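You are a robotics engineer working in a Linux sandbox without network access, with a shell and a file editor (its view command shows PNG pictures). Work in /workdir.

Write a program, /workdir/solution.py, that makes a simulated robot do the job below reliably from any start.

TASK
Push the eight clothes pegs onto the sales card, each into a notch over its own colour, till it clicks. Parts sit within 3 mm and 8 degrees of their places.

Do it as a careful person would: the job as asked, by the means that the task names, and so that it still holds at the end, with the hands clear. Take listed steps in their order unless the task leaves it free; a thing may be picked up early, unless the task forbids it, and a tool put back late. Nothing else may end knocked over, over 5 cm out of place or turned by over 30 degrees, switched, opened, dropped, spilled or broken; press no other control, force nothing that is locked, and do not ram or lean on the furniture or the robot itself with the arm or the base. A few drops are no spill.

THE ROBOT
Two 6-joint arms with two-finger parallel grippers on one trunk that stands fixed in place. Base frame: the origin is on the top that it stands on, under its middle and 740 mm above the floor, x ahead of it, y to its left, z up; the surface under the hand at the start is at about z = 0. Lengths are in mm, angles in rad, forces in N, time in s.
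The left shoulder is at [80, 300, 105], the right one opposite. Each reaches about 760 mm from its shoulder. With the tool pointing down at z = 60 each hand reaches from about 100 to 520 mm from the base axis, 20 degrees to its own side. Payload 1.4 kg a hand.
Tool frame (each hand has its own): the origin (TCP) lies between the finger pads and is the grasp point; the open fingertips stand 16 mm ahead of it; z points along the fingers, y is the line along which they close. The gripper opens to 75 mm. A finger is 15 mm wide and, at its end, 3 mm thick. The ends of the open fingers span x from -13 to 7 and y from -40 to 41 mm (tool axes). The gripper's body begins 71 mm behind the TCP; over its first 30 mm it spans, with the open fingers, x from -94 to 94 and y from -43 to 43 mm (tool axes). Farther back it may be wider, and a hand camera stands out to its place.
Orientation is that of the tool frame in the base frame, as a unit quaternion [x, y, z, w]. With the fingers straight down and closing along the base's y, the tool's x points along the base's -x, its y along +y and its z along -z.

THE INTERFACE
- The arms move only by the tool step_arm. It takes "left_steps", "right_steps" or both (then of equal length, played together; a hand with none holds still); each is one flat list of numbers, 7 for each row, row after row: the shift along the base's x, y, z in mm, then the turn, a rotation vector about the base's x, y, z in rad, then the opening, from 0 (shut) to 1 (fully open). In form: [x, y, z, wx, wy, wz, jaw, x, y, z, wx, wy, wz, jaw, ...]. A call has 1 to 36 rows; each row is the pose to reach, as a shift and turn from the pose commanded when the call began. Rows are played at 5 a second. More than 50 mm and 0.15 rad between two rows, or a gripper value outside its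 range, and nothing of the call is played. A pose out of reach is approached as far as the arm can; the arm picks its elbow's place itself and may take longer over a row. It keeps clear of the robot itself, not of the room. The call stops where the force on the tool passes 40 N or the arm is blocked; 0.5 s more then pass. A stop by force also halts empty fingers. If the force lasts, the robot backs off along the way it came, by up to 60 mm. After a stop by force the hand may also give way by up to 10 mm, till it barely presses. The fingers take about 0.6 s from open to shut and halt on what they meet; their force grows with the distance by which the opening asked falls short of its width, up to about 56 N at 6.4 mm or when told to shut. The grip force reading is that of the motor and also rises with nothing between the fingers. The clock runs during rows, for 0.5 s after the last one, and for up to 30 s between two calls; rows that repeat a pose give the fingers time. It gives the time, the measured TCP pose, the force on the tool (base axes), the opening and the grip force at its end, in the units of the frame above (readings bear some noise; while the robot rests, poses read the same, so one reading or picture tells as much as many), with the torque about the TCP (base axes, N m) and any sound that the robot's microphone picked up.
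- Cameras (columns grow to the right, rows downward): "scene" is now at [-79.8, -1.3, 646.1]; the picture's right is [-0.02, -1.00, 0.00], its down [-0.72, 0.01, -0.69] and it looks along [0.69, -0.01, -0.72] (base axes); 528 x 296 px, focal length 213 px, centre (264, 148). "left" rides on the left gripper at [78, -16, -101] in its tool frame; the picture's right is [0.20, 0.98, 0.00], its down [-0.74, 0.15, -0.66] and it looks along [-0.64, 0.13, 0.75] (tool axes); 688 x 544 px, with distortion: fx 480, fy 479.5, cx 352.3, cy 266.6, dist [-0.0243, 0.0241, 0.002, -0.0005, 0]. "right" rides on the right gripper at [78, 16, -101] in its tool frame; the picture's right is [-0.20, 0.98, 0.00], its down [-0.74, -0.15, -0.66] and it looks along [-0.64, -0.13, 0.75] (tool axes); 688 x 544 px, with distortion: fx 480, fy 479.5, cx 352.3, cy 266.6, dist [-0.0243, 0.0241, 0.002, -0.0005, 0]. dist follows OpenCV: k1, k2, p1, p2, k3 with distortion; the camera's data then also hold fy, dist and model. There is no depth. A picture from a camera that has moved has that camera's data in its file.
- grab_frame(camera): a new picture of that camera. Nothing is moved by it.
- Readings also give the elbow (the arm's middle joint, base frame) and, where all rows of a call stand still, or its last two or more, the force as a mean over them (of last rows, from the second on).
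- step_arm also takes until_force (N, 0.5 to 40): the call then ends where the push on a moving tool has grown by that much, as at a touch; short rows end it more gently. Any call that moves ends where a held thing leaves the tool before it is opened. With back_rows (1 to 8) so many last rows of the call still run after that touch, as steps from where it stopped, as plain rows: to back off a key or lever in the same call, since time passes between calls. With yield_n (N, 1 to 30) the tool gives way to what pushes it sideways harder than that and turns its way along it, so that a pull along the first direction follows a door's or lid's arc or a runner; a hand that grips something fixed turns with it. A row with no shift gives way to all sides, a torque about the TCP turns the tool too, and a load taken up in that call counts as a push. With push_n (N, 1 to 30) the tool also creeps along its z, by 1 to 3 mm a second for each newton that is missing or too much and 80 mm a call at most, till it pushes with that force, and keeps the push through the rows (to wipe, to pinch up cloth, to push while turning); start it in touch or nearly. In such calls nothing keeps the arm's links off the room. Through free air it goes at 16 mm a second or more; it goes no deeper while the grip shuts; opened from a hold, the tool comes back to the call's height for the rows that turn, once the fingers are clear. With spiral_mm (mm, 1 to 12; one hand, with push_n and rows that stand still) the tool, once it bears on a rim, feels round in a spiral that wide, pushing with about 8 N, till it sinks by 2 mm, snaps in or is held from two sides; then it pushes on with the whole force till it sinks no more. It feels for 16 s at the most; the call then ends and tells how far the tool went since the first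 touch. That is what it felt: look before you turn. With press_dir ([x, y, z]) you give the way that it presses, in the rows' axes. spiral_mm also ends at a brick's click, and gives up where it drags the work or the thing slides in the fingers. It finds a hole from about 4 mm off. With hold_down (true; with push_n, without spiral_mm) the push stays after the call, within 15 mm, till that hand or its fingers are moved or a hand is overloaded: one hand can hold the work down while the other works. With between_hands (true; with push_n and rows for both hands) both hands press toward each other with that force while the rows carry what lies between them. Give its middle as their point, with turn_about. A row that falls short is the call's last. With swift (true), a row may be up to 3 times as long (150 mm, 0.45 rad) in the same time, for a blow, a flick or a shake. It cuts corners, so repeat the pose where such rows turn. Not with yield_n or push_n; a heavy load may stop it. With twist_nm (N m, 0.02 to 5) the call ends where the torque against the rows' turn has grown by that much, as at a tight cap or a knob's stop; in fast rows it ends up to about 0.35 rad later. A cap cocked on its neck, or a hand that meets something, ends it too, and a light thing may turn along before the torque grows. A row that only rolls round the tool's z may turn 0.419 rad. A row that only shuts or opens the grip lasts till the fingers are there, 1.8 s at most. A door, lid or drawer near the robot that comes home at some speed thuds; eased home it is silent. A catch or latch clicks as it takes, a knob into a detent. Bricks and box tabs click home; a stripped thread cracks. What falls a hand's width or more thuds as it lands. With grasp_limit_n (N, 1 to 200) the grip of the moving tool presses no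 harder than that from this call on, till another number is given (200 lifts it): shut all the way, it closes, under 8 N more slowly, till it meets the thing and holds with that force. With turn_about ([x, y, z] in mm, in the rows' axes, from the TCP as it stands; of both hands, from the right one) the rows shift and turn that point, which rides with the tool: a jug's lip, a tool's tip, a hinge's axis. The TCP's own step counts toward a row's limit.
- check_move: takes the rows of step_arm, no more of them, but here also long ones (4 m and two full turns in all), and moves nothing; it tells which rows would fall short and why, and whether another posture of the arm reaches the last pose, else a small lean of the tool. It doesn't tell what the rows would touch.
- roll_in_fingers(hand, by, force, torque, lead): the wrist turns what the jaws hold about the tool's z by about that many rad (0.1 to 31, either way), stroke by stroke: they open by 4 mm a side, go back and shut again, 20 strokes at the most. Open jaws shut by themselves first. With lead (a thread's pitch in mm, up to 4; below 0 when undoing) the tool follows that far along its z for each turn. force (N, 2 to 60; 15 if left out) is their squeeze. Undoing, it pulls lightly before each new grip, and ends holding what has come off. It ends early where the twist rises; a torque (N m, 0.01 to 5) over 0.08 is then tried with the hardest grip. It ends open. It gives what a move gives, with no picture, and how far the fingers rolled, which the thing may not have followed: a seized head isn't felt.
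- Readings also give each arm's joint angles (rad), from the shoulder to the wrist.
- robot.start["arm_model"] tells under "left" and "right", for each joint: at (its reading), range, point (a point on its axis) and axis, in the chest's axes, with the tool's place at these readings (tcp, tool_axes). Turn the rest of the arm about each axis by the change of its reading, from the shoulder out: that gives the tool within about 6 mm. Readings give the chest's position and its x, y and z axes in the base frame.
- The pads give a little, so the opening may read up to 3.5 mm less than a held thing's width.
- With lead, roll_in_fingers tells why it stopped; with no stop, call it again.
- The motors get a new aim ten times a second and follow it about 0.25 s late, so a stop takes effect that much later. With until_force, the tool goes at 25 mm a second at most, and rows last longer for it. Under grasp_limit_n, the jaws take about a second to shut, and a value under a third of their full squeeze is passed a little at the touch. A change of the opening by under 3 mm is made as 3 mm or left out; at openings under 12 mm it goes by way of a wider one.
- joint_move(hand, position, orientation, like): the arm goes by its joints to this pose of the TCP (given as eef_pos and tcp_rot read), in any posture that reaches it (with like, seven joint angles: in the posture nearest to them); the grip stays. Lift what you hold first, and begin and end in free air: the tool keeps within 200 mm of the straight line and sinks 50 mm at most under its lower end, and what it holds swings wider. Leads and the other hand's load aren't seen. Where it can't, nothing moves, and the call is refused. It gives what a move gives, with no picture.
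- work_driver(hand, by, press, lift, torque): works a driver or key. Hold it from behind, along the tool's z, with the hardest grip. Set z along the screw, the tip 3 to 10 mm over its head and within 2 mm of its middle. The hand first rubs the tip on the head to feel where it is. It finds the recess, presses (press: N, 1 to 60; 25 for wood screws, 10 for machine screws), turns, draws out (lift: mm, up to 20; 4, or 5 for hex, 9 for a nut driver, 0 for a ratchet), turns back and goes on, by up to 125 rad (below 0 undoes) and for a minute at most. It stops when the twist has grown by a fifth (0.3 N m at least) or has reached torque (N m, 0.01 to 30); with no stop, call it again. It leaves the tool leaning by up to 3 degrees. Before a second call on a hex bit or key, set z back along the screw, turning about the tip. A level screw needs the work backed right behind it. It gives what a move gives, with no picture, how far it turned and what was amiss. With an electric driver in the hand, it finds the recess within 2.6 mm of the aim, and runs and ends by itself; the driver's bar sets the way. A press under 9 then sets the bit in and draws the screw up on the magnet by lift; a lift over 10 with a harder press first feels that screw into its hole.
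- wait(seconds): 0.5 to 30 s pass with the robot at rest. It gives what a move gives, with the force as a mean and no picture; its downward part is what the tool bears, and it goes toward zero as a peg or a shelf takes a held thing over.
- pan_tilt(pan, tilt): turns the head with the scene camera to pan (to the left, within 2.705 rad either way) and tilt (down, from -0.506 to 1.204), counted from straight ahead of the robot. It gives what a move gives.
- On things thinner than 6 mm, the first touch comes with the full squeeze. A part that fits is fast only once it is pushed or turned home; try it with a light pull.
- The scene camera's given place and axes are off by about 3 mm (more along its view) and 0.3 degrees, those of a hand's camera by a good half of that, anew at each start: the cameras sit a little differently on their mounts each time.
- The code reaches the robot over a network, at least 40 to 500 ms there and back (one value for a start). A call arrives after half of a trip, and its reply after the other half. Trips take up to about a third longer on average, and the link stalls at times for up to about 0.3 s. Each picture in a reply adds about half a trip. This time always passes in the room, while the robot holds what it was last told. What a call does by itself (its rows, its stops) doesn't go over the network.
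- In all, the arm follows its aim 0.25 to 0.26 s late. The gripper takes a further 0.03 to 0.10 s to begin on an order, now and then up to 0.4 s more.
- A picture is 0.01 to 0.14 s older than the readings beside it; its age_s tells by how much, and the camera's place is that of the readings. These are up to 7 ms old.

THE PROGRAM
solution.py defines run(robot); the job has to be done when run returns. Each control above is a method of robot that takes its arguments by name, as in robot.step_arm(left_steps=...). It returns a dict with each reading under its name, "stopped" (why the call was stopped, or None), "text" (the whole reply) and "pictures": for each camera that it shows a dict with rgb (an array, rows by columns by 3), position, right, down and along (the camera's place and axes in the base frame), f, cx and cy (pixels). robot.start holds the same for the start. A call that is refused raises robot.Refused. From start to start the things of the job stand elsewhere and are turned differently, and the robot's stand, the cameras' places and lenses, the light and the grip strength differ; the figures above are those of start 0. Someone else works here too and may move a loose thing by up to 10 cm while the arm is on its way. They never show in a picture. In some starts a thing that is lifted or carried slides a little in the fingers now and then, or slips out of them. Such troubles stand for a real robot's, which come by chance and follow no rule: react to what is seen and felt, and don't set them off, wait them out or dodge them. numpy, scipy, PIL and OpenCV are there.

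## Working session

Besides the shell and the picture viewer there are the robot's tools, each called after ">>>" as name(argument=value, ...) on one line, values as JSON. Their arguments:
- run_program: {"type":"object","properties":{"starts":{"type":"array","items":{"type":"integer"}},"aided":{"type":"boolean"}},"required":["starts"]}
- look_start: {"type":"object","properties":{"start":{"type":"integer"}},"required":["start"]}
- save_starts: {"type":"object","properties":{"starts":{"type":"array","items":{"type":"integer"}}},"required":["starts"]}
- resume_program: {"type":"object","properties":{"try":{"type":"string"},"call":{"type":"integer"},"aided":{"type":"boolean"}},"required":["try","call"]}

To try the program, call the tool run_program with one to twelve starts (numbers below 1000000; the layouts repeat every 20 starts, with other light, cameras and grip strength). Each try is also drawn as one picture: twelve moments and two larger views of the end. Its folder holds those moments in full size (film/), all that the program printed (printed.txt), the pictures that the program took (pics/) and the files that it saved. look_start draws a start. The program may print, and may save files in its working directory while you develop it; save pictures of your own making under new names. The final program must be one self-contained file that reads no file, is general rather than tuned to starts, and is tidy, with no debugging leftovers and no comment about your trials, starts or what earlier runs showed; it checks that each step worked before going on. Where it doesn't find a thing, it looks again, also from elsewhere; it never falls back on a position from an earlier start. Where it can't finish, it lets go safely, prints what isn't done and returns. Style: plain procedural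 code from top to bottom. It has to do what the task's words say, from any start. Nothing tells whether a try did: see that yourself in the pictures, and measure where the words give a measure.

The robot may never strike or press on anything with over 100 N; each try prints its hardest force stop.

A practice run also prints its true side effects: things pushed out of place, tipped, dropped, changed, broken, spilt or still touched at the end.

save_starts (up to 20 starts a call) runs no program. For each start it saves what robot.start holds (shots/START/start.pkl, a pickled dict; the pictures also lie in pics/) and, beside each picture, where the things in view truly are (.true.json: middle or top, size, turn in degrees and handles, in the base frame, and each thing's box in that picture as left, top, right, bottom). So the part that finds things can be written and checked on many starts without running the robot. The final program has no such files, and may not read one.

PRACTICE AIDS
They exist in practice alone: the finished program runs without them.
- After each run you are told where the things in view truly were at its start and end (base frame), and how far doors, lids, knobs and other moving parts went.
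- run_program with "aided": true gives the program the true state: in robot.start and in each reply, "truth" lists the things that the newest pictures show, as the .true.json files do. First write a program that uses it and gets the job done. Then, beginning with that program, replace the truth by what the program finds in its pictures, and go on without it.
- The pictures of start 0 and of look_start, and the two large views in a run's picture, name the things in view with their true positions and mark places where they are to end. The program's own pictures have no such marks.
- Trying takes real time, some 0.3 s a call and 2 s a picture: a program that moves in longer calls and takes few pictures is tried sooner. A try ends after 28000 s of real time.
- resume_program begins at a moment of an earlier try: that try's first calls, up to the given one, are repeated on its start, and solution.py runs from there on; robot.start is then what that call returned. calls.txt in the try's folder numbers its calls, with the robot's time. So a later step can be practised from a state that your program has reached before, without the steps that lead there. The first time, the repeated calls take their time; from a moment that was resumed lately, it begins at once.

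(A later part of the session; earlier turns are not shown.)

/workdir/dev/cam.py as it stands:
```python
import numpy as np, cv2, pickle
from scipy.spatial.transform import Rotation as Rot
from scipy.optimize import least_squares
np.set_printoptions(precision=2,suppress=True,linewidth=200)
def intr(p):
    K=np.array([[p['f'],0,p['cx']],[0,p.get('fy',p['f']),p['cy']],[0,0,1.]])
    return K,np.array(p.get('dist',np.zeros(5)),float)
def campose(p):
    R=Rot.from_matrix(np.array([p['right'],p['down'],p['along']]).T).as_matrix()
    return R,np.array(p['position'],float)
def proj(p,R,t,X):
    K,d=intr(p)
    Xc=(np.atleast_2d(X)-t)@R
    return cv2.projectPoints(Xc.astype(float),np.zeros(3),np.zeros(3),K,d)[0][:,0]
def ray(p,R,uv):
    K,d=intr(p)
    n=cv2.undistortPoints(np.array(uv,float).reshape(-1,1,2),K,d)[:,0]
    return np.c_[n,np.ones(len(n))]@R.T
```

```bash
cd /workdir && ls -la . dev runs && cat dev/p1_base.py
```

```text
.:
total 32
drwxr-xr-x  7 agent agent 4096 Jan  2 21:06 .
drwxr-xr-x 22 root  root  4096 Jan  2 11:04 ..
drwxr-xr-x  2 agent agent 4096 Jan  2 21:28 dev
drwxr-xr-x  2 agent agent 4096 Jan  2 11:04 pics
drwxr-xr-x  9 agent agent 4096 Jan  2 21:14 runs
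drwxr-xr-x 42 agent agent 4096 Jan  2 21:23 shots
-rw-r--r--  1 agent agent 2135 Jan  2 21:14 solution.py
drwxr-xr-x  3 agent agent 4096 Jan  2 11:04 start0

dev:
total 124
drwxr-xr-x 2 agent agent  4096 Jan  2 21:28 .
drwxr-xr-x 7 agent agent  4096 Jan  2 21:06 ..
-rw-r--r-- 1 agent agent 34519 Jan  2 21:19 cal.pkl
-rw-r--r-- 1 agent agent   763 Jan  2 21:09 cam.py
-rw-r--r-- 1 agent agent   990 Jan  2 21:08 explore_head.py
-rw-r--r-- 1 agent agent  2167 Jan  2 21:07 kin.py
-rw-r--r-- 1 agent agent  2884 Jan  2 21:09 m1.py
-rw-r--r-- 1 agent agent  1909 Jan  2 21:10 m2.py
-rw-r--r-- 1 agent agent  2337 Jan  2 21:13 m3.py
-rw-r--r-- 1 agent agent  2454 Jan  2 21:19 m4.py
-rw-r--r-- 1 agent agent  1089 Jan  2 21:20 m5.py
-rw-r--r-- 1 agent agent   768 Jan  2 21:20 m6.py
-rw-r--r-- 1 agent agent   696 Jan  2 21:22 m7.py
-rw-r--r-- 1 agent agent   876 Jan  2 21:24 m8.py
-rw-r--r-- 1 agent agent  1394 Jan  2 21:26 m9.py
-rw-r--r-- 1 agent agent  7622 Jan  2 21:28 p1_base.py
-rw-r--r-- 1 agent agent 13777 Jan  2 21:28 p2_vision.py
-rw-r--r-- 1 agent agent  1070 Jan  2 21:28 t_scene.py
-rw-r--r-- 1 agent agent  3976 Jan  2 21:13 vis.py

runs:
total 36
drwxr-xr-x 9 agent agent 4096 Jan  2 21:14 .
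drwxr-xr-x 7 agent agent 4096 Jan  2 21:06 ..
drwxr-xr-x 3 agent agent 4096 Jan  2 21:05 002_start1
drwxr-xr-x 4 agent agent 4096 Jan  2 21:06 003_start0
drwxr-xr-x 4 agent agent 4096 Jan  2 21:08 004_start0
drwxr-xr-x 4 agent agent 4096 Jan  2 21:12 005_start0
drwxr-xr-x 4 agent agent 4096 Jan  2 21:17 006_start0
drwxr-xr-x 4 agent agent 4096 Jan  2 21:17 006_start3
drwxr-xr-x 4 agent agent 4096 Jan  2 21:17 006_start6
"""Push eight clothes pegs onto the sales card, each into a notch over its own colour.

The head camera finds the card and the pegs. The arms' readings are some millimetres and degrees
off, so each hand camera fits the outlines of the card's patches and of the pegs; these fits teach
a small error model of the arm, and all poses in this file are true poses in the base frame.
"""
import itertools

import cv2
import numpy as np
from scipy.linalg import block_diag
from scipy.spatial.transform import Rotation

COLOURS = ("red", "yellow", "green", "blue")
WHITE, OTHER, OUTSIDE = 4, -1, -2           # pixel labels beside the four colours
UP = np.array([0.0, 0.0, 1.0])

# The card: its origin is on the table under its middle, x through it away from the robot, y along it.
NOTCH_Y = (3.5 - np.arange(8)) * 27.0
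PATCH_WIDTH, PATCH_LOW = 22.0, 54.4
NOTCH_Z, TEETH_Z, HOLDER_Z = 97.0, 104.0, 26.0
CARD_HALF_LENGTH = 112.0

# A peg: its origin is in the middle of its foot, z towards its head, y along its slot.
PEG_PROFILE = np.array([(5.3, 0), (7.0, 8), (7.6, 32), (6.6, 44), (8, 52), (8, 68.5), (5, 72)])
PEG_HALF_THICKNESS, PEG_LENGTH, SLOT_DEPTH = 6.0, 72.0, 36.0
POCKET_Z, RACK_Z = 6.0, 21.0
SEAT_Z = NOTCH_Z - SLOT_DEPTH               # height of the foot of a peg that is home

GRIP_HEIGHT = 62.0                          # of the TCP over the peg's foot
JAW_RANGE = 75.0
JOINTS = [0, 1, 3, 4, 5, 6]                 # the joints of the arm model that move


# ---------------------------------------------------------------- poses

def turn(vector):
    return Rotation.from_rotvec(vector).as_matrix()


def turn_vector(matrix):
    return Rotation.from_matrix(matrix).as_rotvec()


def pose(position, axes=None):
    matrix = np.eye(4)
    matrix[:3, 3] = position
    if axes is not None:
        matrix[:3, :3] = axes
    return matrix


def apply(frame, points):
    return points @ frame[:3, :3].T + frame[:3, 3]


def shifted(frame, shift):
    return pose(shift) @ frame


def nudged(frame, change):
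    """The frame turned about its origin by change[:3] and shifted by change[3:]."""
    return pose(frame[:3, 3] + change[3:], turn(change[:3]) @ frame[:3, :3])


def difference(goal, frame):
    """The change that nudges frame into goal."""
    return np.r_[turn_vector(goal[:3, :3] @ frame[:3, :3].T), goal[:3, 3] - frame[:3, 3]]


def spread(degrees, millimetres):
    """Covariance of a pose, from its standard deviations in turn and shift."""
    return np.diag(np.r_[np.radians(np.ones(3) * degrees), np.ones(3) * millimetres] ** 2)


def tool_axes(lean, heading):
    """Fingers down, then leaning their tips by lean degrees towards heading (degrees from x)."""
    return turn(np.radians([0, 0, heading])) @ turn(np.radians([0, 180 - lean, 0]))


# ---------------------------------------------------------------- the arms

def new_arm(start, name):
    chest = pose(start["chest position"], np.array(start["chest axes"]).T)
    error_size = np.r_[np.radians([0.5, 1, 1, 1.5, 1.5, 1.5, 1.5, 1.5, 1.5]), 4, 4, 4, np.radians([0.7, 0.7])]
    return {"name": name, "side": 1 if name == "left" else -1, "model": start["arm_model"][name],
            "chest": chest, "reading": start, "jaw": JAW_RANGE, "parked": False,
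            "error": np.zeros(14), "error_cov": np.diag(error_size ** 2)}


def kinematics(arm, angles):
    """The tool's pose at these joint angles, its Jacobian, and the levers that make the arm sag."""
    model, frame, axes, points = arm["model"], arm["chest"], [], []
    for joint, angle in zip(JOINTS, angles):
        axis, point = np.array(model["axis"][joint]), np.array(model["point"][joint])
        axes.append(frame[:3, :3] @ axis)
        points.append(apply(frame, point))
        rotation = turn(axis * (angle - model["at"][joint]))
        frame = frame @ pose(point - rotation @ point, rotation)
    tool = frame @ pose(model["tcp"], np.array(model["tool_axes"]).T)
    axes, points = np.array(axes), np.array(points)
    jacobian = np.hstack([axes, np.cross(axes, tool[:3, 3] - points)]).T
    levers = (np.cross(UP, points[5] - points[1:3]) * axes[1:3]).sum(1) / 300
    return tool, jacobian, levers


def joint_angles(arm):
    return np.array(arm["reading"][arm["name"] + "_joint angles"])[JOINTS]


def solve_joints(arm, goal):
    """Joint angles for a pose, and how far (rad) they stay inside their ranges; negative if out of reach."""
    angles, weight = np.array(arm["model"]["at"])[JOINTS], np.r_[200, 200, 200, 1, 1, 1]
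    for _ in range(40):
        tool, jacobian, _ = kinematics(arm, angles)
        miss, jacobian = difference(goal, tool) * weight, jacobian * weight[:, None]
        if np.linalg.norm(miss) < 0.5:
            low, high = np.array(arm["model"]["range"])[JOINTS].T
            return angles, min((angles - low).min(), (high - angles).min())
        step = np.linalg.solve(jacobian.T @ jacobian + 50 * np.eye(6), jacobian.T @ miss)
        angles = angles + step * min(1, 0.4 / np.abs(step).max())
    return angles, -1.0


def error_basis(arm, angles):
    """How joint offsets, an offset of the tool, and sag each move the tool from where it is read."""
    tool, jacobian, levers = kinematics(arm, angles)
    return np.hstack([jacobian, block_diag(tool[:3, :3], tool[:3, :3]), jacobian[:, 1:3] * levers])


def read_pose(arm):
    reading, name = arm["reading"], arm["name"]
    return pose(reading[name + "_eef_pos"], Rotation.from_quat(reading[name + "_tcp_rot"]).as_matrix())


def true_pose(arm):
    return nudged(read_pose(arm), error_basis(arm, joint_angles(arm)) @ arm["error"])


def as_read(arm, goal):
    """What the readings say when the tool truly is at goal."""
    read = goal
    for _ in range(2):
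        read = nudged(goal, -error_basis(arm, solve_joints(arm, read)[0]) @ arm["error"])
    return read


def play(robot, arm, changes, **options):
    """One call of step_arm; each change is a turn and shift from the pose now commanded."""
    rows = [float(v) for change in changes for v in (*change[3:], *change[:3], arm["jaw"] / JAW_RANGE)]
    arm["reading"] = robot.step_arm(**{arm["name"] + "_steps": rows}, **options)
    return arm["reading"]


def move(robot, arm, goals, step=35.0, **options):
    """Go through the poses in straight lines, step mm a row. Tells whether nothing stopped the arm."""
    path = [read_pose(arm)]
    for goal in goals:
        begin = path[-1]
        change = difference(as_read(arm, goal), begin)
        count = int(max(np.linalg.norm(change[3:]) / step, np.linalg.norm(change[:3]) / 0.12)) + 1
        path += [nudged(begin, change * (i + 1) / count) for i in range(count)]
    path.append(path[-1])
    for first in range(0, len(path) - 1, 36):
        changes = [difference(row, path[first]) for row in path[first + 1:first + 37]]
        if play(robot, arm, changes, **options)["stopped"]:
            return False
    return True


def settle(robot, arm, goal, within=(0.6, 0.6, 2.0)):
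    """Take out what the joints' friction leaves of a move."""
    target = as_read(arm, goal)
    for _ in range(5):
        miss = difference(target, read_pose(arm))
        if (np.abs(miss[3:]) < within).all() and np.linalg.norm(miss[:3]) < 0.02:
            return
        if np.linalg.norm(miss[3:]) > 8 or np.linalg.norm(miss[:3]) > 0.08:
            move(robot, arm, [goal], step=10)
        else:
            play(robot, arm, [0.8 * miss] * 2)


def set_jaw(robot, arm, opening):
    """Open or shut the fingers to so many mm; gives the width that they come to."""
    arm["jaw"] = opening
    return play(robot, arm, [np.zeros(6)] * 4)[arm["name"] + "_grip_width"]
```

```bash
cd /workdir && cat dev/p2_vision.py && cat dev/t_scene.py && cat solution.py
```

```text
# ---------------------------------------------------------------- pictures

def take_picture(robot, camera):
    picture = dict(robot.grab_frame(camera=camera)["pictures"][camera])
    axes = np.array([picture["right"], picture["down"], picture["along"]]).T
    picture["pose"] = pose(picture["position"], Rotation.from_matrix(axes).as_matrix())
    picture["image"] = np.asarray(picture["rgb"], np.float32)
    picture["labels"] = colour_labels(cv2.GaussianBlur(picture["image"], (0, 0), 0.7))
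    return picture


def colour_labels(image):
    hue, saturation, value = cv2.split(cv2.cvtColor(image / 255, cv2.COLOR_RGB2HSV))
    labels = np.full(hue.shape, OTHER, np.int8)
    labels[(saturation < 0.35) & (value > 0.45)] = WHITE
    labels[((hue < 20) | (hue > 335)) & (saturation > 0.45) & (value > 0.16)] = 0
    labels[(hue > 40) & (hue < 66) & (saturation > 0.7) & (value > 0.25)] = 1
    labels[(hue > 85) & (hue < 170) & (saturation > 0.4) & (value > 0.15)] = 2
    labels[(hue > 190) & (hue < 240) & (saturation > 0.45) & (value > 0.2)] = 3
    return labels


def project(picture, camera, points):
    local = (points - camera[:3, 3]) @ camera[:3, :3]
    depth = np.maximum(local[..., 2], 1.0)
    x, y = local[..., 0] / depth, local[..., 1] / depth
    k1, k2, p1, p2, k3 = picture.get("dist", np.zeros(5))
    r2 = np.minimum(x * x + y * y, 2.0)
    gain = 1 + r2 * (k1 + r2 * (k2 + r2 * k3))
    u = x * gain + 2 * p1 * x * y + p2 * (r2 + 2 * x * x)
    v = y * gain + 2 * p2 * x * y + p1 * (r2 + 2 * y * y)
    return np.stack([picture["f"] * u + picture["cx"], picture.get("fy", picture["f"]) * v + picture["cy"]], -1)


def lookup(table, pixels):
    u, v = np.rint(pixels[..., 0]).astype(int), np.rint(pixels[..., 1]).astype(int)
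    height, width = table.shape
    inside = (u >= 0) & (v >= 0) & (u < width) & (v < height)
    return np.where(inside, table[v.clip(0, height - 1), u.clip(0, width - 1)], OUTSIDE)


def sample(picture, pixels):
    pixels = pixels.astype(np.float32)
    return cv2.remap(picture["image"], pixels[..., 0], pixels[..., 1], cv2.INTER_LINEAR,
                     borderMode=cv2.BORDER_REPLICATE)


# ---------------------------------------------------------------- the view from the head

def colour_spots(picture, height):
    """The coloured spots of the head's picture, drawn onto the level plane at this height (2 mm a cell)."""
    x, y = np.meshgrid(np.arange(20.0, 560, 2), np.arange(-620.0, 620, 2), indexing="ij")
    points = np.stack([x, y, np.full(x.shape, height)], -1)
    pixels = project(picture, picture["pose"], points)
    labels = colour_labels(sample(picture, pixels))
    labels[lookup(picture["labels"], pixels) == OUTSIDE] = OUTSIDE
    spots = []
    for colour in range(4):
        mask = cv2.morphologyEx(np.uint8(labels == colour), cv2.MORPH_OPEN, np.ones((3, 3), np.uint8))
        count, parts = cv2.connectedComponents(mask)
        for index in range(1, count):
            part = parts == index
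            rim = cv2.dilate(np.uint8(part), np.ones((13, 13), np.uint8)).astype(bool) & ~part
            spots.append({"colour": colour, "middle": points[part].mean(0), "area": 4.0 * part.sum(),
                          "points": points[part], "on_paper": (labels[rim] == WHITE).mean()})
    return spots


def find_card(picture):
    """The card is a row of eight colour patches at the notches' spacing."""
    spots = [s for s in colour_spots(picture, (PATCH_LOW + NOTCH_Z) / 2) if s["area"] > 100]
    best, card = 4.0, None
    for first, last in itertools.permutations(spots, 2):
        line = first["middle"] - last["middle"]
        if line[1] < 0 or abs(np.linalg.norm(line) - 2 * NOTCH_Y[0]) > 10:
            continue
        line /= np.linalg.norm(line)
        places = (first["middle"] + last["middle"]) / 2 + NOTCH_Y[:, None] * line
        row = [min(spots, key=lambda s: np.linalg.norm(s["middle"] - place)) for place in places]
        middles = np.array([s["middle"] for s in row])
        miss = np.linalg.norm(middles - places, axis=1).mean()
        if miss < best and np.mean([s["on_paper"] for s in row]) > 0.1:
            line = NOTCH_Y @ middles
            axes = turn(UP * np.arctan2(-line[0], line[1]))
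            best = miss
            card = {"pose": pose(middles.mean(0) * [1, 1, 0] + axes[:, 0], axes),
                    "colours": [s["colour"] for s in row], "cov": None}
    return card


def find_pegs(picture, card):
    """Pegs that stand in the racks: coloured spots that are neither on the card nor printed on paper."""
    pegs = []
    for spot in colour_spots(picture, (RACK_Z + POCKET_Z + PEG_LENGTH) / 2 + 2):
        along = apply(np.linalg.inv(card["pose"]), spot["middle"])[1]
        if spot["area"] > 250 and spot["on_paper"] < 0.12 and abs(along) > CARD_HALF_LENGTH + 20:
            foot = np.r_[spot["middle"][:2], POCKET_Z]
            pegs.append({"colour": spot["colour"], "pose": pose(foot, card["pose"][:3, :3]),
                         "cov": spread((0.7, 0.7, 2), (4, 3, 0.3)), "floor": RACK_Z, "notch": None})
    return pegs


# ---------------------------------------------------------------- the view from a hand

def patch_edges(card):
    """Points on the borders of the patches: place, direction along, direction outward, colour."""
    rows = []
    for y, colour in zip(NOTCH_Y, card["colours"]):
        for sign, z in ((-1, PATCH_LOW), (1, NOTCH_Z)):
            for height in np.linspace(PATCH_LOW + 2, NOTCH_Z - 2, 12):
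                rows.append((-1, y + sign * PATCH_WIDTH / 2, height, 0, 0, 1, 0, sign, 0, colour))
            for offset in np.linspace(-9, 9, 8):
                rows.append((-1, y + offset, z, 0, 1, 0, 0, 0, sign, colour))
    return np.array(rows)


def peg_ring():
    """The corners of a peg's profile, in order round it."""
    x, z = np.r_[PEG_PROFILE, PEG_PROFILE[::-1] * [-1, 1]].T
    return np.c_[x, np.zeros(len(x)), z]


def peg_edges(peg, eye):
    """Points on a peg's outline as seen from eye (in its own frame), in the form of patch_edges."""
    corners, across = peg_ring(), np.array([0.0, 1, 0])
    sides = np.roll(corners, -1, 0) - corners
    lengths = np.linalg.norm(sides, axis=1)
    sides = sides / lengths[:, None]
    normals = np.cross(across, sides)
    faces_eye = ((eye - corners) * normals).sum(1) > 0
    rows = []
    for i, corner in enumerate(corners):
        for sign in (-1, 1):
            if faces_eye[i] != (sign * eye[1] > PEG_HALF_THICKNESS) and i < len(corners) - 1:
                count = max(2, int(lengths[i] / 2))
                for share in (np.arange(count) + 0.5) / count:
                    place = corner + sides[i] * lengths[i] * share + sign * PEG_HALF_THICKNESS * across
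                    rows.append((*place, *sides[i], *(normals[i] + sign * across), peg["colour"]))
        if faces_eye[i] != faces_eye[i - 1]:
            for y in np.linspace(-4.5, 4.5, 8):
                rows.append((*(corner + y * across), *across, *(normals[i] + normals[i - 1]), peg["colour"]))
    return np.array(rows)


def body_corners(thing):
    if "colours" in thing:
        return np.array([(0, y, z) for y in (-CARD_HALF_LENGTH, CARD_HALF_LENGTH) for z in (HOLDER_Z, TEETH_Z)])
    return np.r_[peg_ring() + [0, PEG_HALF_THICKNESS, 0], peg_ring() - [0, PEG_HALF_THICKNESS, 0]]


def hidden_by(thing, eye, points):
    """Which points lie behind the box round this thing, seen from eye."""
    corners, inward = body_corners(thing), np.linalg.inv(thing["pose"])
    low, high = corners.min(0) - 0.7, corners.max(0) + 0.7
    origin = apply(inward, eye)
    rays = apply(inward, points) - origin + 1e-9
    near, far = (low - origin) / rays, (high - origin) / rays
    enter, leave = np.minimum(near, far).max(1), np.maximum(near, far).min(1)
    return (enter < leave) & (enter < 1) & (leave > 0)


def outline(picture, camera, thing, others):
    """The edge points of a thing that this picture can show, with their pixels and outward normals."""
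    eye, frame = camera[:3, 3], thing["pose"]
    is_card = "colours" in thing
    rows = patch_edges(thing) if is_card else peg_edges(thing, apply(np.linalg.inv(frame), eye))
    points = apply(frame, rows[:, :3])
    pixels = project(picture, camera, points)
    along = project(picture, camera, apply(frame, rows[:, :3] + 0.1 * rows[:, 3:6])) - pixels
    outward = project(picture, camera, apply(frame, rows[:, :3] + 0.1 * rows[:, 6:9])) - pixels
    normals = along[:, ::-1] * [1, -1] / (np.linalg.norm(along, axis=1)[:, None] + 1e-9)
    normals *= np.sign((normals * outward).sum(1))[:, None]
    shown = ((points - eye) @ camera[:3, 2] > 30) & (points[:, 2] > thing.get("floor", -np.inf) + 2)
    for other in others:
        if other is not thing:
            shown &= ~hidden_by(other, eye, points)
    return {"points": points[shown], "pixels": pixels[shown], "normals": normals[shown],
            "colours": rows[shown, 9].astype(int), "on_white": is_card}


def measure_edges(picture, edges, reach):
    """How far along its normal each edge point's colour really ends (pixels), and where that was found."""
    pixels, normals = edges["pixels"][:, None], edges["normals"][:, None]
    steps = np.arange(-reach - 3, reach + 4.0)
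    labels = lookup(picture["labels"], pixels + steps[:, None] * normals)
    inside = labels == edges["colours"][:, None]
    beyond = labels == WHITE if edges["on_white"] else ~inside
    ends = (inside[:, :-5] & inside[:, 1:-4] & inside[:, 2:-3] & ~inside[:, 3:-2]
            & (beyond[:, 4:-1] | beyond[:, 5:]) & (labels[:, 5:] != OUTSIDE))
    places = steps[2:-3] + 0.5
    offsets = places[np.where(ends, np.abs(places), np.inf).argmin(1)]
    for _ in range(2):
        strip = sample(picture, pixels + (offsets[:, None] + np.arange(-3.5, 4, 0.5))[..., None] * normals)
        inner, outer = strip[:, :3].mean(1), strip[:, -3:].mean(1)
        contrast = ((inner - outer) ** 2).sum(1) + 1e-6
        share = ((strip[:, 2:-2] - outer[:, None]) * (inner - outer)[:, None]).sum(2) / contrast[:, None]
        offsets = offsets + (share.clip(-0.1, 1.1).sum(1) - 5.5) * 0.5
    return offsets, ends.any(1) & (contrast > 25 ** 2)


def agreement(picture, camera, edges, points):
    """For each candidate set of edge points, how many have their colour inside and not outside."""
    pixels = project(picture, camera, points)
    inner = lookup(picture["labels"], pixels - 5 * edges["normals"])
    outer = lookup(picture["labels"], pixels + 5 * edges["normals"])
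    beyond = outer == WHITE if edges["on_white"] else (outer != edges["colours"]) & (outer != OUTSIDE)
    return ((inner == edges["colours"]) & beyond).sum(-1)


def best_shift(picture, camera, things, others, reach):
    """The shift of these things, up to reach mm, with which they cover their colours best."""
    across = np.arange(-reach, reach + 0.1, 2.0)
    grid = np.array(np.meshgrid(across, across, np.linspace(-reach, reach, 5) * 0.7)).reshape(3, -1).T
    shifts, score = grid @ camera[:3, :3].T, -3.0 * (grid ** 2).sum(1) / reach ** 2
    for thing in things:
        edges = outline(picture, camera, thing, others)
        edges = {key: value if key == "on_white" else value[::2] for key, value in edges.items()}
        score = score + agreement(picture, camera, edges, edges["points"] + shifts[:, None])
    return shifts[score.argmax()]


def fit(picture, tool, tool_cov, mount, things, others):
    """Fit the tool's pose and those of the things (where they have a covariance) to the picture.

    The things' poses are changed in place, and each gets "seen": how many of its edge points fit,
    and how many were in view. Gives the change of the tool's pose and its covariance.
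    """
    loose = [thing for thing in things if thing["cov"] is not None]
    column = {id(thing): 6 + 6 * i for i, thing in enumerate(loose)}
    before = [thing.get("expected", thing["pose"]) for thing in loose]
    prior = np.linalg.inv(block_diag(tool_cov, *[thing["cov"] for thing in loose]))
    state = np.concatenate([picture.pop("guess", np.zeros(6))]
                           + [difference(thing["pose"], old) for thing, old in zip(loose, before)])
    for reach in (14, 12, 9, 6, 4, 3, 3, 3):
        hand = nudged(tool, state[:6])
        camera = hand @ mount
        normal_matrix, gradient = prior.copy(), -prior @ state
        for thing in things:
            edges = outline(picture, camera, thing, others)
            in_view = int((lookup(picture["labels"], edges["pixels"]) != OUTSIDE).sum())
            thing["seen"] = (0, in_view)
            if not in_view:
                continue
            offsets, found = measure_edges(picture, edges, reach)
            thing["seen"] = (int((found & (np.abs(offsets) < 1.5)).sum()), in_view)
            moved = project(picture, camera, edges["points"][:, None] + 0.1 * np.eye(3)) - edges["pixels"][:, None]
            slope = (moved * edges["normals"][:, None]).sum(2) / 0.1
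            rows = np.zeros((len(slope), len(state)))
            rows[:, :6] = -np.c_[np.cross(edges["points"] - hand[:3, 3], slope), slope]
            if id(thing) in column:
                first = column[id(thing)]
                rows[:, first:first + 6] = np.c_[np.cross(edges["points"] - thing["pose"][:3, 3], slope), slope]
            noise = 0.6 if edges["on_white"] else 1.5
            weights = found / (1 + (offsets / (reach / 4)) ** 2) / noise ** 2
            normal_matrix += rows.T @ (rows * weights[:, None])
            gradient += rows.T @ (offsets * weights)
        state = state + np.linalg.solve(normal_matrix, gradient)
        for thing, old in zip(loose, before):
            thing["pose"] = nudged(old, state[column[id(thing)]:column[id(thing)] + 6])
    return state[:6], np.linalg.inv(normal_matrix)[:6, :6]


import pickle,json,time
exec(open('/workdir/dev/p1_base.py').read()+open('/workdir/dev/p2_vision.py').read())
np.set_printoptions(precision=1,suppress=True,linewidth=220)
class R:
    def __init__(s,d): s.d=d
    def grab_frame(s,camera): return s.d
E=[]
for s in range(40):
    d=pickle.load(open(f'/workdir/shots/{s}/start.pkl','rb'))
    c=[t for t in json.load(open(f'/workdir/shots/{s}/pics/000_scene.true.json'))['things'] if t['name']=='sales card'][0]['centre']
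    t0=time.time();p=take_picture(R(d),'scene');card=find_card(p)
    if card is None: print(s,'NONE');continue
    pegs=find_pegs(p,card)
    true=np.array([(c[0]-20,c[1]+y) for y in (318,276,234,192,-192,-234,-276,-318)])
    o=[]
    for g in sorted(pegs,key=lambda g:-g['pose'][1,3]):
        e=g['pose'][:2,3]-true; k=np.linalg.norm(e,axis=1).argmin(); o.append(f"{'RYGB'[g['colour']]}{k}({e[k][0]:.0f},{e[k][1]:.0f})")
    print(s,card['pose'][:2,3]-c[:2],np.degrees(turn_vector(card['pose'][:3,:3]))[2].round(1),''.join('RYGB'[k] for k in card['colours']),' '.join(o),round(time.time()-t0,2))
import numpy as np, pickle
from scipy.spatial.transform import Rotation as Rot
DOWN=Rot.from_quat([0,1,0,0])
def tilt(deg,yaw=0): return Rot.from_euler('z',yaw,degrees=True)*Rot.from_euler('y',-deg,degrees=True)*DOWN
st={};log=[]
def go(h,p,R=DOWN,jaw=1.0,hold=2,step=30,**kw):
    robot=st['robot']
    r=st['r']
    d=np.array(p,float)-r[h+'_eef_pos']
    w=(R*Rot.from_quat(r[h+'_tcp_rot']).inv()).as_rotvec()
    n=int(max(1,np.ceil(np.linalg.norm(d)/step),np.ceil(np.linalg.norm(w)/0.12)))
    rows=[]
    for i in list(range(1,n+1))+[n]*hold:
        rows+=list(d*i/n)+list(w*i/n)+[jaw]
    r=robot.step_arm(**{h+'_steps':[float(x) for x in rows]},**kw)
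    st['r']=r
    print(h,'to',p,'->',r[h+'_eef_pos'],r[h+'_tcp_rot'],r[h+'_force'],r[h+'_grip_width'],r[h+'_gripper_force'],r['stopped'],r['time_s'])
    return r
def pic(c):
    g=st['robot'].grab_frame(camera=c)
    log.append((c,st['r'],g))
    print('pic',len(log)-1,c)
    pickle.dump(log,open('log.pkl','wb'))
    return g
def run(robot):
    st['r']=robot.start; st['robot']=robot
    card=[t for t in robot.start['truth'] if t['name']=='sales card'][0]['centre']
    cx,cy=card[:2]
    fine=[]
    for h,s in (('left',1),('right',-1)):
        r=st['r'];p=np.array(r[h+'_eef_pos'])
        go(h,[p[0]-30,p[1],160],tilt(10))
        go(h,[cx-20,cy+s*255,150],tilt(22))
        for y,z in ((318,112),(255,112),(192,112),(255,150)):
            go(h,[cx-20-(z-112)*.8,cy+s*y,z],tilt(22));pic(h)
        go(h,[cx-30,cy+s*150,170],tilt(22))
        for x,y,z,t in ((-30,94,180,22),(0,94,150,22),(0,40,150,22),(-30,40,180,22),(-30,-20,170,22),(0,-20,150,22),(-10,0,150,12),(-40,20,135,30)):
            go(h,[cx+x,cy+s*y,z],tilt(t));pic(h)
        go(h,[cx-5,cy+s*30,150],tilt(22))
        for ax in range(3):
            for d in [1]*6+[-1]*12+[1]*6:
                v=[0.]*6;v[ax]=float(d)
                r=robot.step_arm(**{h+'_steps':(v+[1.0])*2});st['r']=r
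                fine.append((h,ax,d,r))
            pic(h)
        go(h,[cx-30,cy+s*30,175],tilt(22))
        go(h,[cx-30,cy+s*300,175],tilt(22))
    pickle.dump((fine,robot.start,card),open('fine.pkl','wb'))
```

```bash
cd /workdir && cat runs/005_start0/printed.txt | head -40; cat runs/005_start0/calls.txt | head -30; python3 -c "
import pickle
l=pickle.load(open('runs/005_start0/log.pkl','rb'))
print(l[3][1]['text'])
print(l[3][2]['text'])
print({k:v for k,v in l[3][2]['pictures']['left'].items() if k!='rgb'} if 'left' in l[3][2]['pictures'] else l[3][2]['pictures'].keys())
print(l[3][2].get('truth'))
d=pickle.load(open('shots/0/start.pkl','rb'))
print(d['arm_model']['left'])
"
```

```text
left to [260, 255, 150] -> [260.9, 255.1, 150.6] [0.012, 0.977, -0.008, 0.213] [0.7, 0.4, 0.7] 75.1 0.1 None 2.0
left to [237.4 229.3 116.6] -> [236.6, 229.1, 116.8] [0.017, 0.976, -0.009, 0.215] [0.9, 0.0, 2.2] 31.6 0.0 None 3.5
pic 0 left
left to [237.4 229.3  74.6] -> [237.3, 228.9, 75.7] [0.012, 0.976, -0.009, 0.216] [-0.2, -0.6, 0.8] 31.6 0.1 None 5.9
left to [237.4 229.3  74.6] -> [237.1, 229.2, 73.3] [0.013, 0.977, -0.006, 0.211] [0.6, 0.2, -0.7] 31.6 0.0 None 7.2
pic 1 left
time_s: 9.4
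left_eef_pos: [237.2, 229.6, 73.3]
left_tcp_rot: [0.013, 0.977, -0.007, 0.211]
left_force: [0.0, -1.4, -1.0]
left_mean force: [0.27, -0.83, 0.28]
left_moment: [-0.01, -0.02, 0.0]
left_grip_width: 11.2
left_gripper_force: 55.3
left_joint angles: [0.431, -0.545, 0.0, 2.433, 0.855, 1.728, 0.374]
left_elbow: [-46.1, 348.9, 331.0]
right_eef_pos: [397.7, -296.7, 117.2]
right_tcp_rot: [-0.001, 1.0, 0.002, -0.019]
right_force: [0.5, 0.0, 0.7]
right_mean force: [-0.06, 0.17, -0.04]
right_moment: [0.0, 0.0, -0.03]
right_grip_width: 75.1
right_gripper_force: 0.1
right_joint angles: [0.007, 0.466, 0.0, 1.286, 1.428, 1.567, 0.005]
right_elbow: [199.0, -298.9, 340.9]
left joints allow a turn about the tool's z of: [0.349, -1.745]
chest position: [0.1, 0.0, 105.1]
chest axes: [[1.0, 0.0, 0.0], [0.0, 1.0, 0.0], [0.0, 0.0, 1.0]]
head pan, tilt: [-0.016, 0.81]
pic 2 left
    {'name': 'clothes peg', 'centre': [240.0, 234.0, 42.0], 'size': [12.0, 16.0, 72.0], 'yaw': -90.0, 'tilt': 1, 'foot_top_z': [6.0, 78.0]}
left to [237.4 229.3 106.6] -> [236.9, 229.5, 104.1] [0.014, 0.977, -0.006, 0.212] [1.0, 0.2, -1.1] 11.2 56.5 None 11.8
pic 3 left
    {'name': 'clothes peg', 'centre': [240.0, 234.0, 73.0], 'size': [12.0, 16.0, 72.0], 'yaw': -90.0, 'tilt': 0, 'foot_top_z': [37.0, 109.0]}
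left to [237.4 229.3 186.6] -> [237.8, 230.3, 187.4] [0.014, 0.976, -0.01, 0.218] [-0.7, 0.9, -0.7] 11.2 56.1 None 13.7
pic 4 left
    {'name': 'clothes peg', 'centre': [240.0, 234.0, 156.0], 'size': [12.0, 16.0, 72.0], 'yaw': -90.0, 'tilt': 1, 'foot_top_z': [120.0, 192.0]}
left to [227.4  89.3 186.6] -> [226.3, 89.3, 187.4] [0.015, 0.977, -0.007, 0.212] [-0.6, 1.4, -0.9] 11.2 55.9 None 16.1
pic 5 left
    {'name': 'clothes peg', 'centre': [232.0, 98.0, 155.0], 'size': [12.0, 16.0, 72.0], 'yaw': -90.0, 'tilt': 2, 'foot_top_z': [118.0, 191.0]}
1 2.0 s step_arm
2 3.5 s step_arm
3 3.7 s grab_frame
4 5.9 s step_arm
5 7.2 s step_arm
6 7.6 s grab_frame
7 9.4 s step_arm
8 9.6 s grab_frame
9 11.8 s step_arm
10 11.9 s grab_frame
11 13.7 s step_arm
12 13.9 s grab_frame
13 16.1 s step_arm
14 16.3 s grab_frame
15 17.7 s step_arm
16 17.9 s grab_frame
17 19.9 s step_arm
18 23.7 s step_arm
19 25.8 s step_arm
20 26.0 s grab_frame
21 27.8 s step_arm
22 28.0 s grab_frame
23 30.0 s step_arm
24 30.2 s grab_frame
25 30.5 s grab_frame
time_s: 11.8
left_eef_pos: [236.9, 229.5, 104.1]
left_tcp_rot: [0.014, 0.977, -0.006, 0.212]
left_force: [1.0, 0.2, -1.1]
left_mean force: [-0.16, 0.28, -1.65]
left_moment: [-0.04, -0.02, -0.02]
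left_grip_width: 11.2
left_gripper_force: 56.5
left_joint angles: [0.433, -0.55, 0.0, 2.314, 0.977, 1.728, 0.372]
left_elbow: [-47.1, 348.9, 329.9]
right_eef_pos: [397.7, -296.7, 117.2]
right_tcp_rot: [-0.001, 1.0, 0.002, -0.019]
right_force: [-0.5, 0.3, -0.4]
right_mean force: [-0.07, 0.15, -0.01]
right_moment: [0.0, -0.02, -0.02]
right_grip_width: 75.1
right_gripper_force: 0.0
right_joint angles: [0.007, 0.466, 0.0, 1.286, 1.428, 1.567, 0.005]
right_elbow: [199.0, -298.9, 340.9]
left joints allow a turn about the tool's z of: [2.793, -1.745]
chest position: [0.1, 0.0, 105.1]
chest axes: [[1.0, 0.0, 0.0], [0.0, 1.0, 0.0], [0.0, 0.0, 1.0]]
head pan, tilt: [-0.016, 0.81]
taken
{'position': array([123.5, 217.3, 163.9]), 'right': array([-0.1546,  0.9838, -0.0904]), 'down': array([0.4054, 0.1466, 0.9023]), 'along': array([ 0.901 ,  0.1028, -0.4215]), 'f': 480.0, 'cx': 352.3, 'cy': 266.6, 'fy': 479.5, 'dist': array([-0.0243,  0.0241,  0.002 , -0.0005,  0.    ]), 'model': 'radial', 'age_s': 0.106}
[{'name': 'clothes peg', 'centre': [240.0, 234.0, 73.0], 'size': [12.0, 16.0, 72.0], 'yaw': -90.0, 'tilt': 0, 'foot_top_z': [37.0, 109.0]}, {'name': 'clothes peg', 'centre': [240.0, -192.0, 42.0], 'size': [12.0, 16.0, 72.0], 'yaw': -90.0, 'tilt': 0, 'foot_top_z': [6.0, 78.0]}, {'name': 'clothes peg', 'centre': [240.0, 318.0, 42.0], 'size': [12.0, 16.0, 72.0], 'yaw': -90.0, 'tilt': 0, 'foot_top_z': [6.0, 78.0]}, {'name': 'clothes peg', 'centre': [240.0, -318.0, 42.0], 'size': [12.0, 16.0, 72.0], 'yaw': -90.0, 'tilt': 0, 'foot_top_z': [6.0, 78.0]}, {'name': 'clothes peg', 'centre': [240.0, 276.0, 42.0], 'size': [12.0, 16.0, 72.0], 'yaw': -90.0, 'tilt': 0, 'foot_top_z': [6.0, 78.0]}, {'name': 'clothes peg', 'centre': [240.0, 192.0, 42.0], 'size': [12.0, 16.0, 72.0], 'yaw': -90.0, 'tilt':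 0, 'foot_top_z': [6.0, 78.0]}, {'name': 'clothes peg', 'centre': [240.0, -276.0, 42.0], 'size': [12.0, 16.0, 72.0], 'yaw': -90.0, 'tilt': 0, 'foot_top_z': [6.0, 78.0]}, {'name': 'clothes peg', 'centre': [240.0, -234.0, 42.0], 'size': [12.0, 16.0, 72.0], 'yaw': -90.0, 'tilt': 0, 'foot_top_z': [6.0, 78.0]}, {'name': 'leaflet', 'centre': [538.0, -126.0, 133.0], 'size': [420.0, 193.0, 265.0], 'yaw': -82.0, 'tilt': 0, 'foot_top_z': [0.0, 265.0]}, {'name': 'sales card', 'centre': [260.0, 0.0, 55.0], 'size': [224.0, 2.0, 98.0], 'yaw': -90.0, 'tilt': 0, 'foot_top_z': [6.0, 104.0]}, {'name': 'sales card carton', 'centre': [630.0, -520.0, 70.0], 'size': [220.0, 150.0, 140.0], 'yaw': -93.0, 'tilt': 0, 'foot_top_z': [0.0, 140.0]}]
{'at': [0.00785, 0.45012, 0.0, 1.33797, 1.3748, 1.56696, 0.00733], 'range': [[-2.58309, 3.01942], [-1.53589, 2.05949], [0.0, 0.0], [0.03491, 3.05433], [-1.53589, 1.53589], [0.03491, 3.10669], [-2.05949, 2.05949]], 'point': [[60.0, 300.0, -40.9], [80.0, 299.8, 0.0], [80.0, 299.8, 0.0], [194.9, 298.9, 237.7], [447.0, 297.0, 243.5], [484.9, 296.7, 168.7], [444.7, 296.9, 134.2]], 'axis': [[0.0, 0.0, -1.0], [0.0078, 1.0, 0.0], [0.0, 0.0, 0.0], [0.0078, 1.0, 0.0], [0.0078, 1.0, 0.0], [0.9997, -0.0078, -0.0214], [0.0214, 0.0037, 0.9998]], 'slides': [False, False, False, False, False, False, False], 'tcp': [397.9, 296.4, 4.2], 'tool_axes': [[-0.9998, 0.0005, 0.0214], [0.0004, 1.0, -0.0037], [-0.0214, -0.0037, -0.9998]]}
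```

View /workdir/start0/pics/000_scene.png

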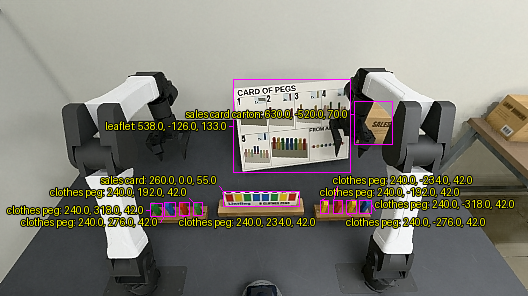

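```bash
cd /workdir && python3 -c "
import pickle,cv2,numpy as np
l=pickle.load(open('runs/005_start0/log.pkl','rb'))
ims=[np.rot90(e[2]['pictures'][e[0]]['rgb'],2) for e in l if e[0]!='scene']
print(len(ims))
g=np.vstack([np.hstack([ims[0],ims[1]]),np.hstack([ims[5],ims[6]])])
cv2.imwrite('/tmp/g.png',g[...,::-1])
"; cat dev/m9.py
```

```text
10
import sys; sys.path.insert(0,'/workdir/dev')
from cam import *
from vis import *
import json
pal=np.array([(0,0,255),(0,255,255),(0,255,0),(255,0,0),(255,255,255),(0,0,0)],np.uint8)
tiles=[];stats={k:[] for k in ('r','y','g','b','wood','white','table')}
for s in range(40):
    d=pickle.load(open(f'/workdir/shots/{s}/start.pkl','rb'));p=d['pictures']['scene']
    c=[t for t in json.load(open(f'/workdir/shots/{s}/pics/000_scene.true.json'))['things'] if t['name']=='sales card'][0]['centre']
    R,t=campose(p)
    yy,xx=np.meshgrid(np.arange(360,-360,-2.),np.arange(60,-90,-2.))
    u=project(p,R,t,np.stack([xx+c[0],yy+c[1],np.full(xx.shape,60.)],-1)).astype(np.float32)
    im=cv2.remap(p['rgb'],u[...,0],u[...,1],cv2.INTER_LINEAR)
    tiles.append(np.vstack([im[:,:,::-1],pal[classify(im)]]))
    def at(X):
        u=project(p,R,t,np.array([X],float)+[c[0],c[1],0]).astype(np.float32);v=cv2.remap(p['rgb'],u[:,:1],u[:,1:],cv2.INTER_LINEAR)
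        return cv2.cvtColor(v.astype(np.float32)/255,cv2.COLOR_RGB2HSV)[0,0]
    for k,X in dict(r=(-20,234,58),y=(-20,-192,58),g=(-20,192,58),b=(-20,276,58),wood=(-15,0,26),table=(-80,0,0)).items(): stats[k].append(at(X))
for k,v in stats.items():
    if v: v=np.array(v);v[:,0]=np.where(v[:,0]>340,v[:,0]-360,v[:,0]);print(k,v.min(0),np.median(v,0),v.max(0))
cv2.imwrite('/tmp/a.png',np.vstack([np.hstack(tiles[i*4:i*4+4]) for i in range(7)]))
```

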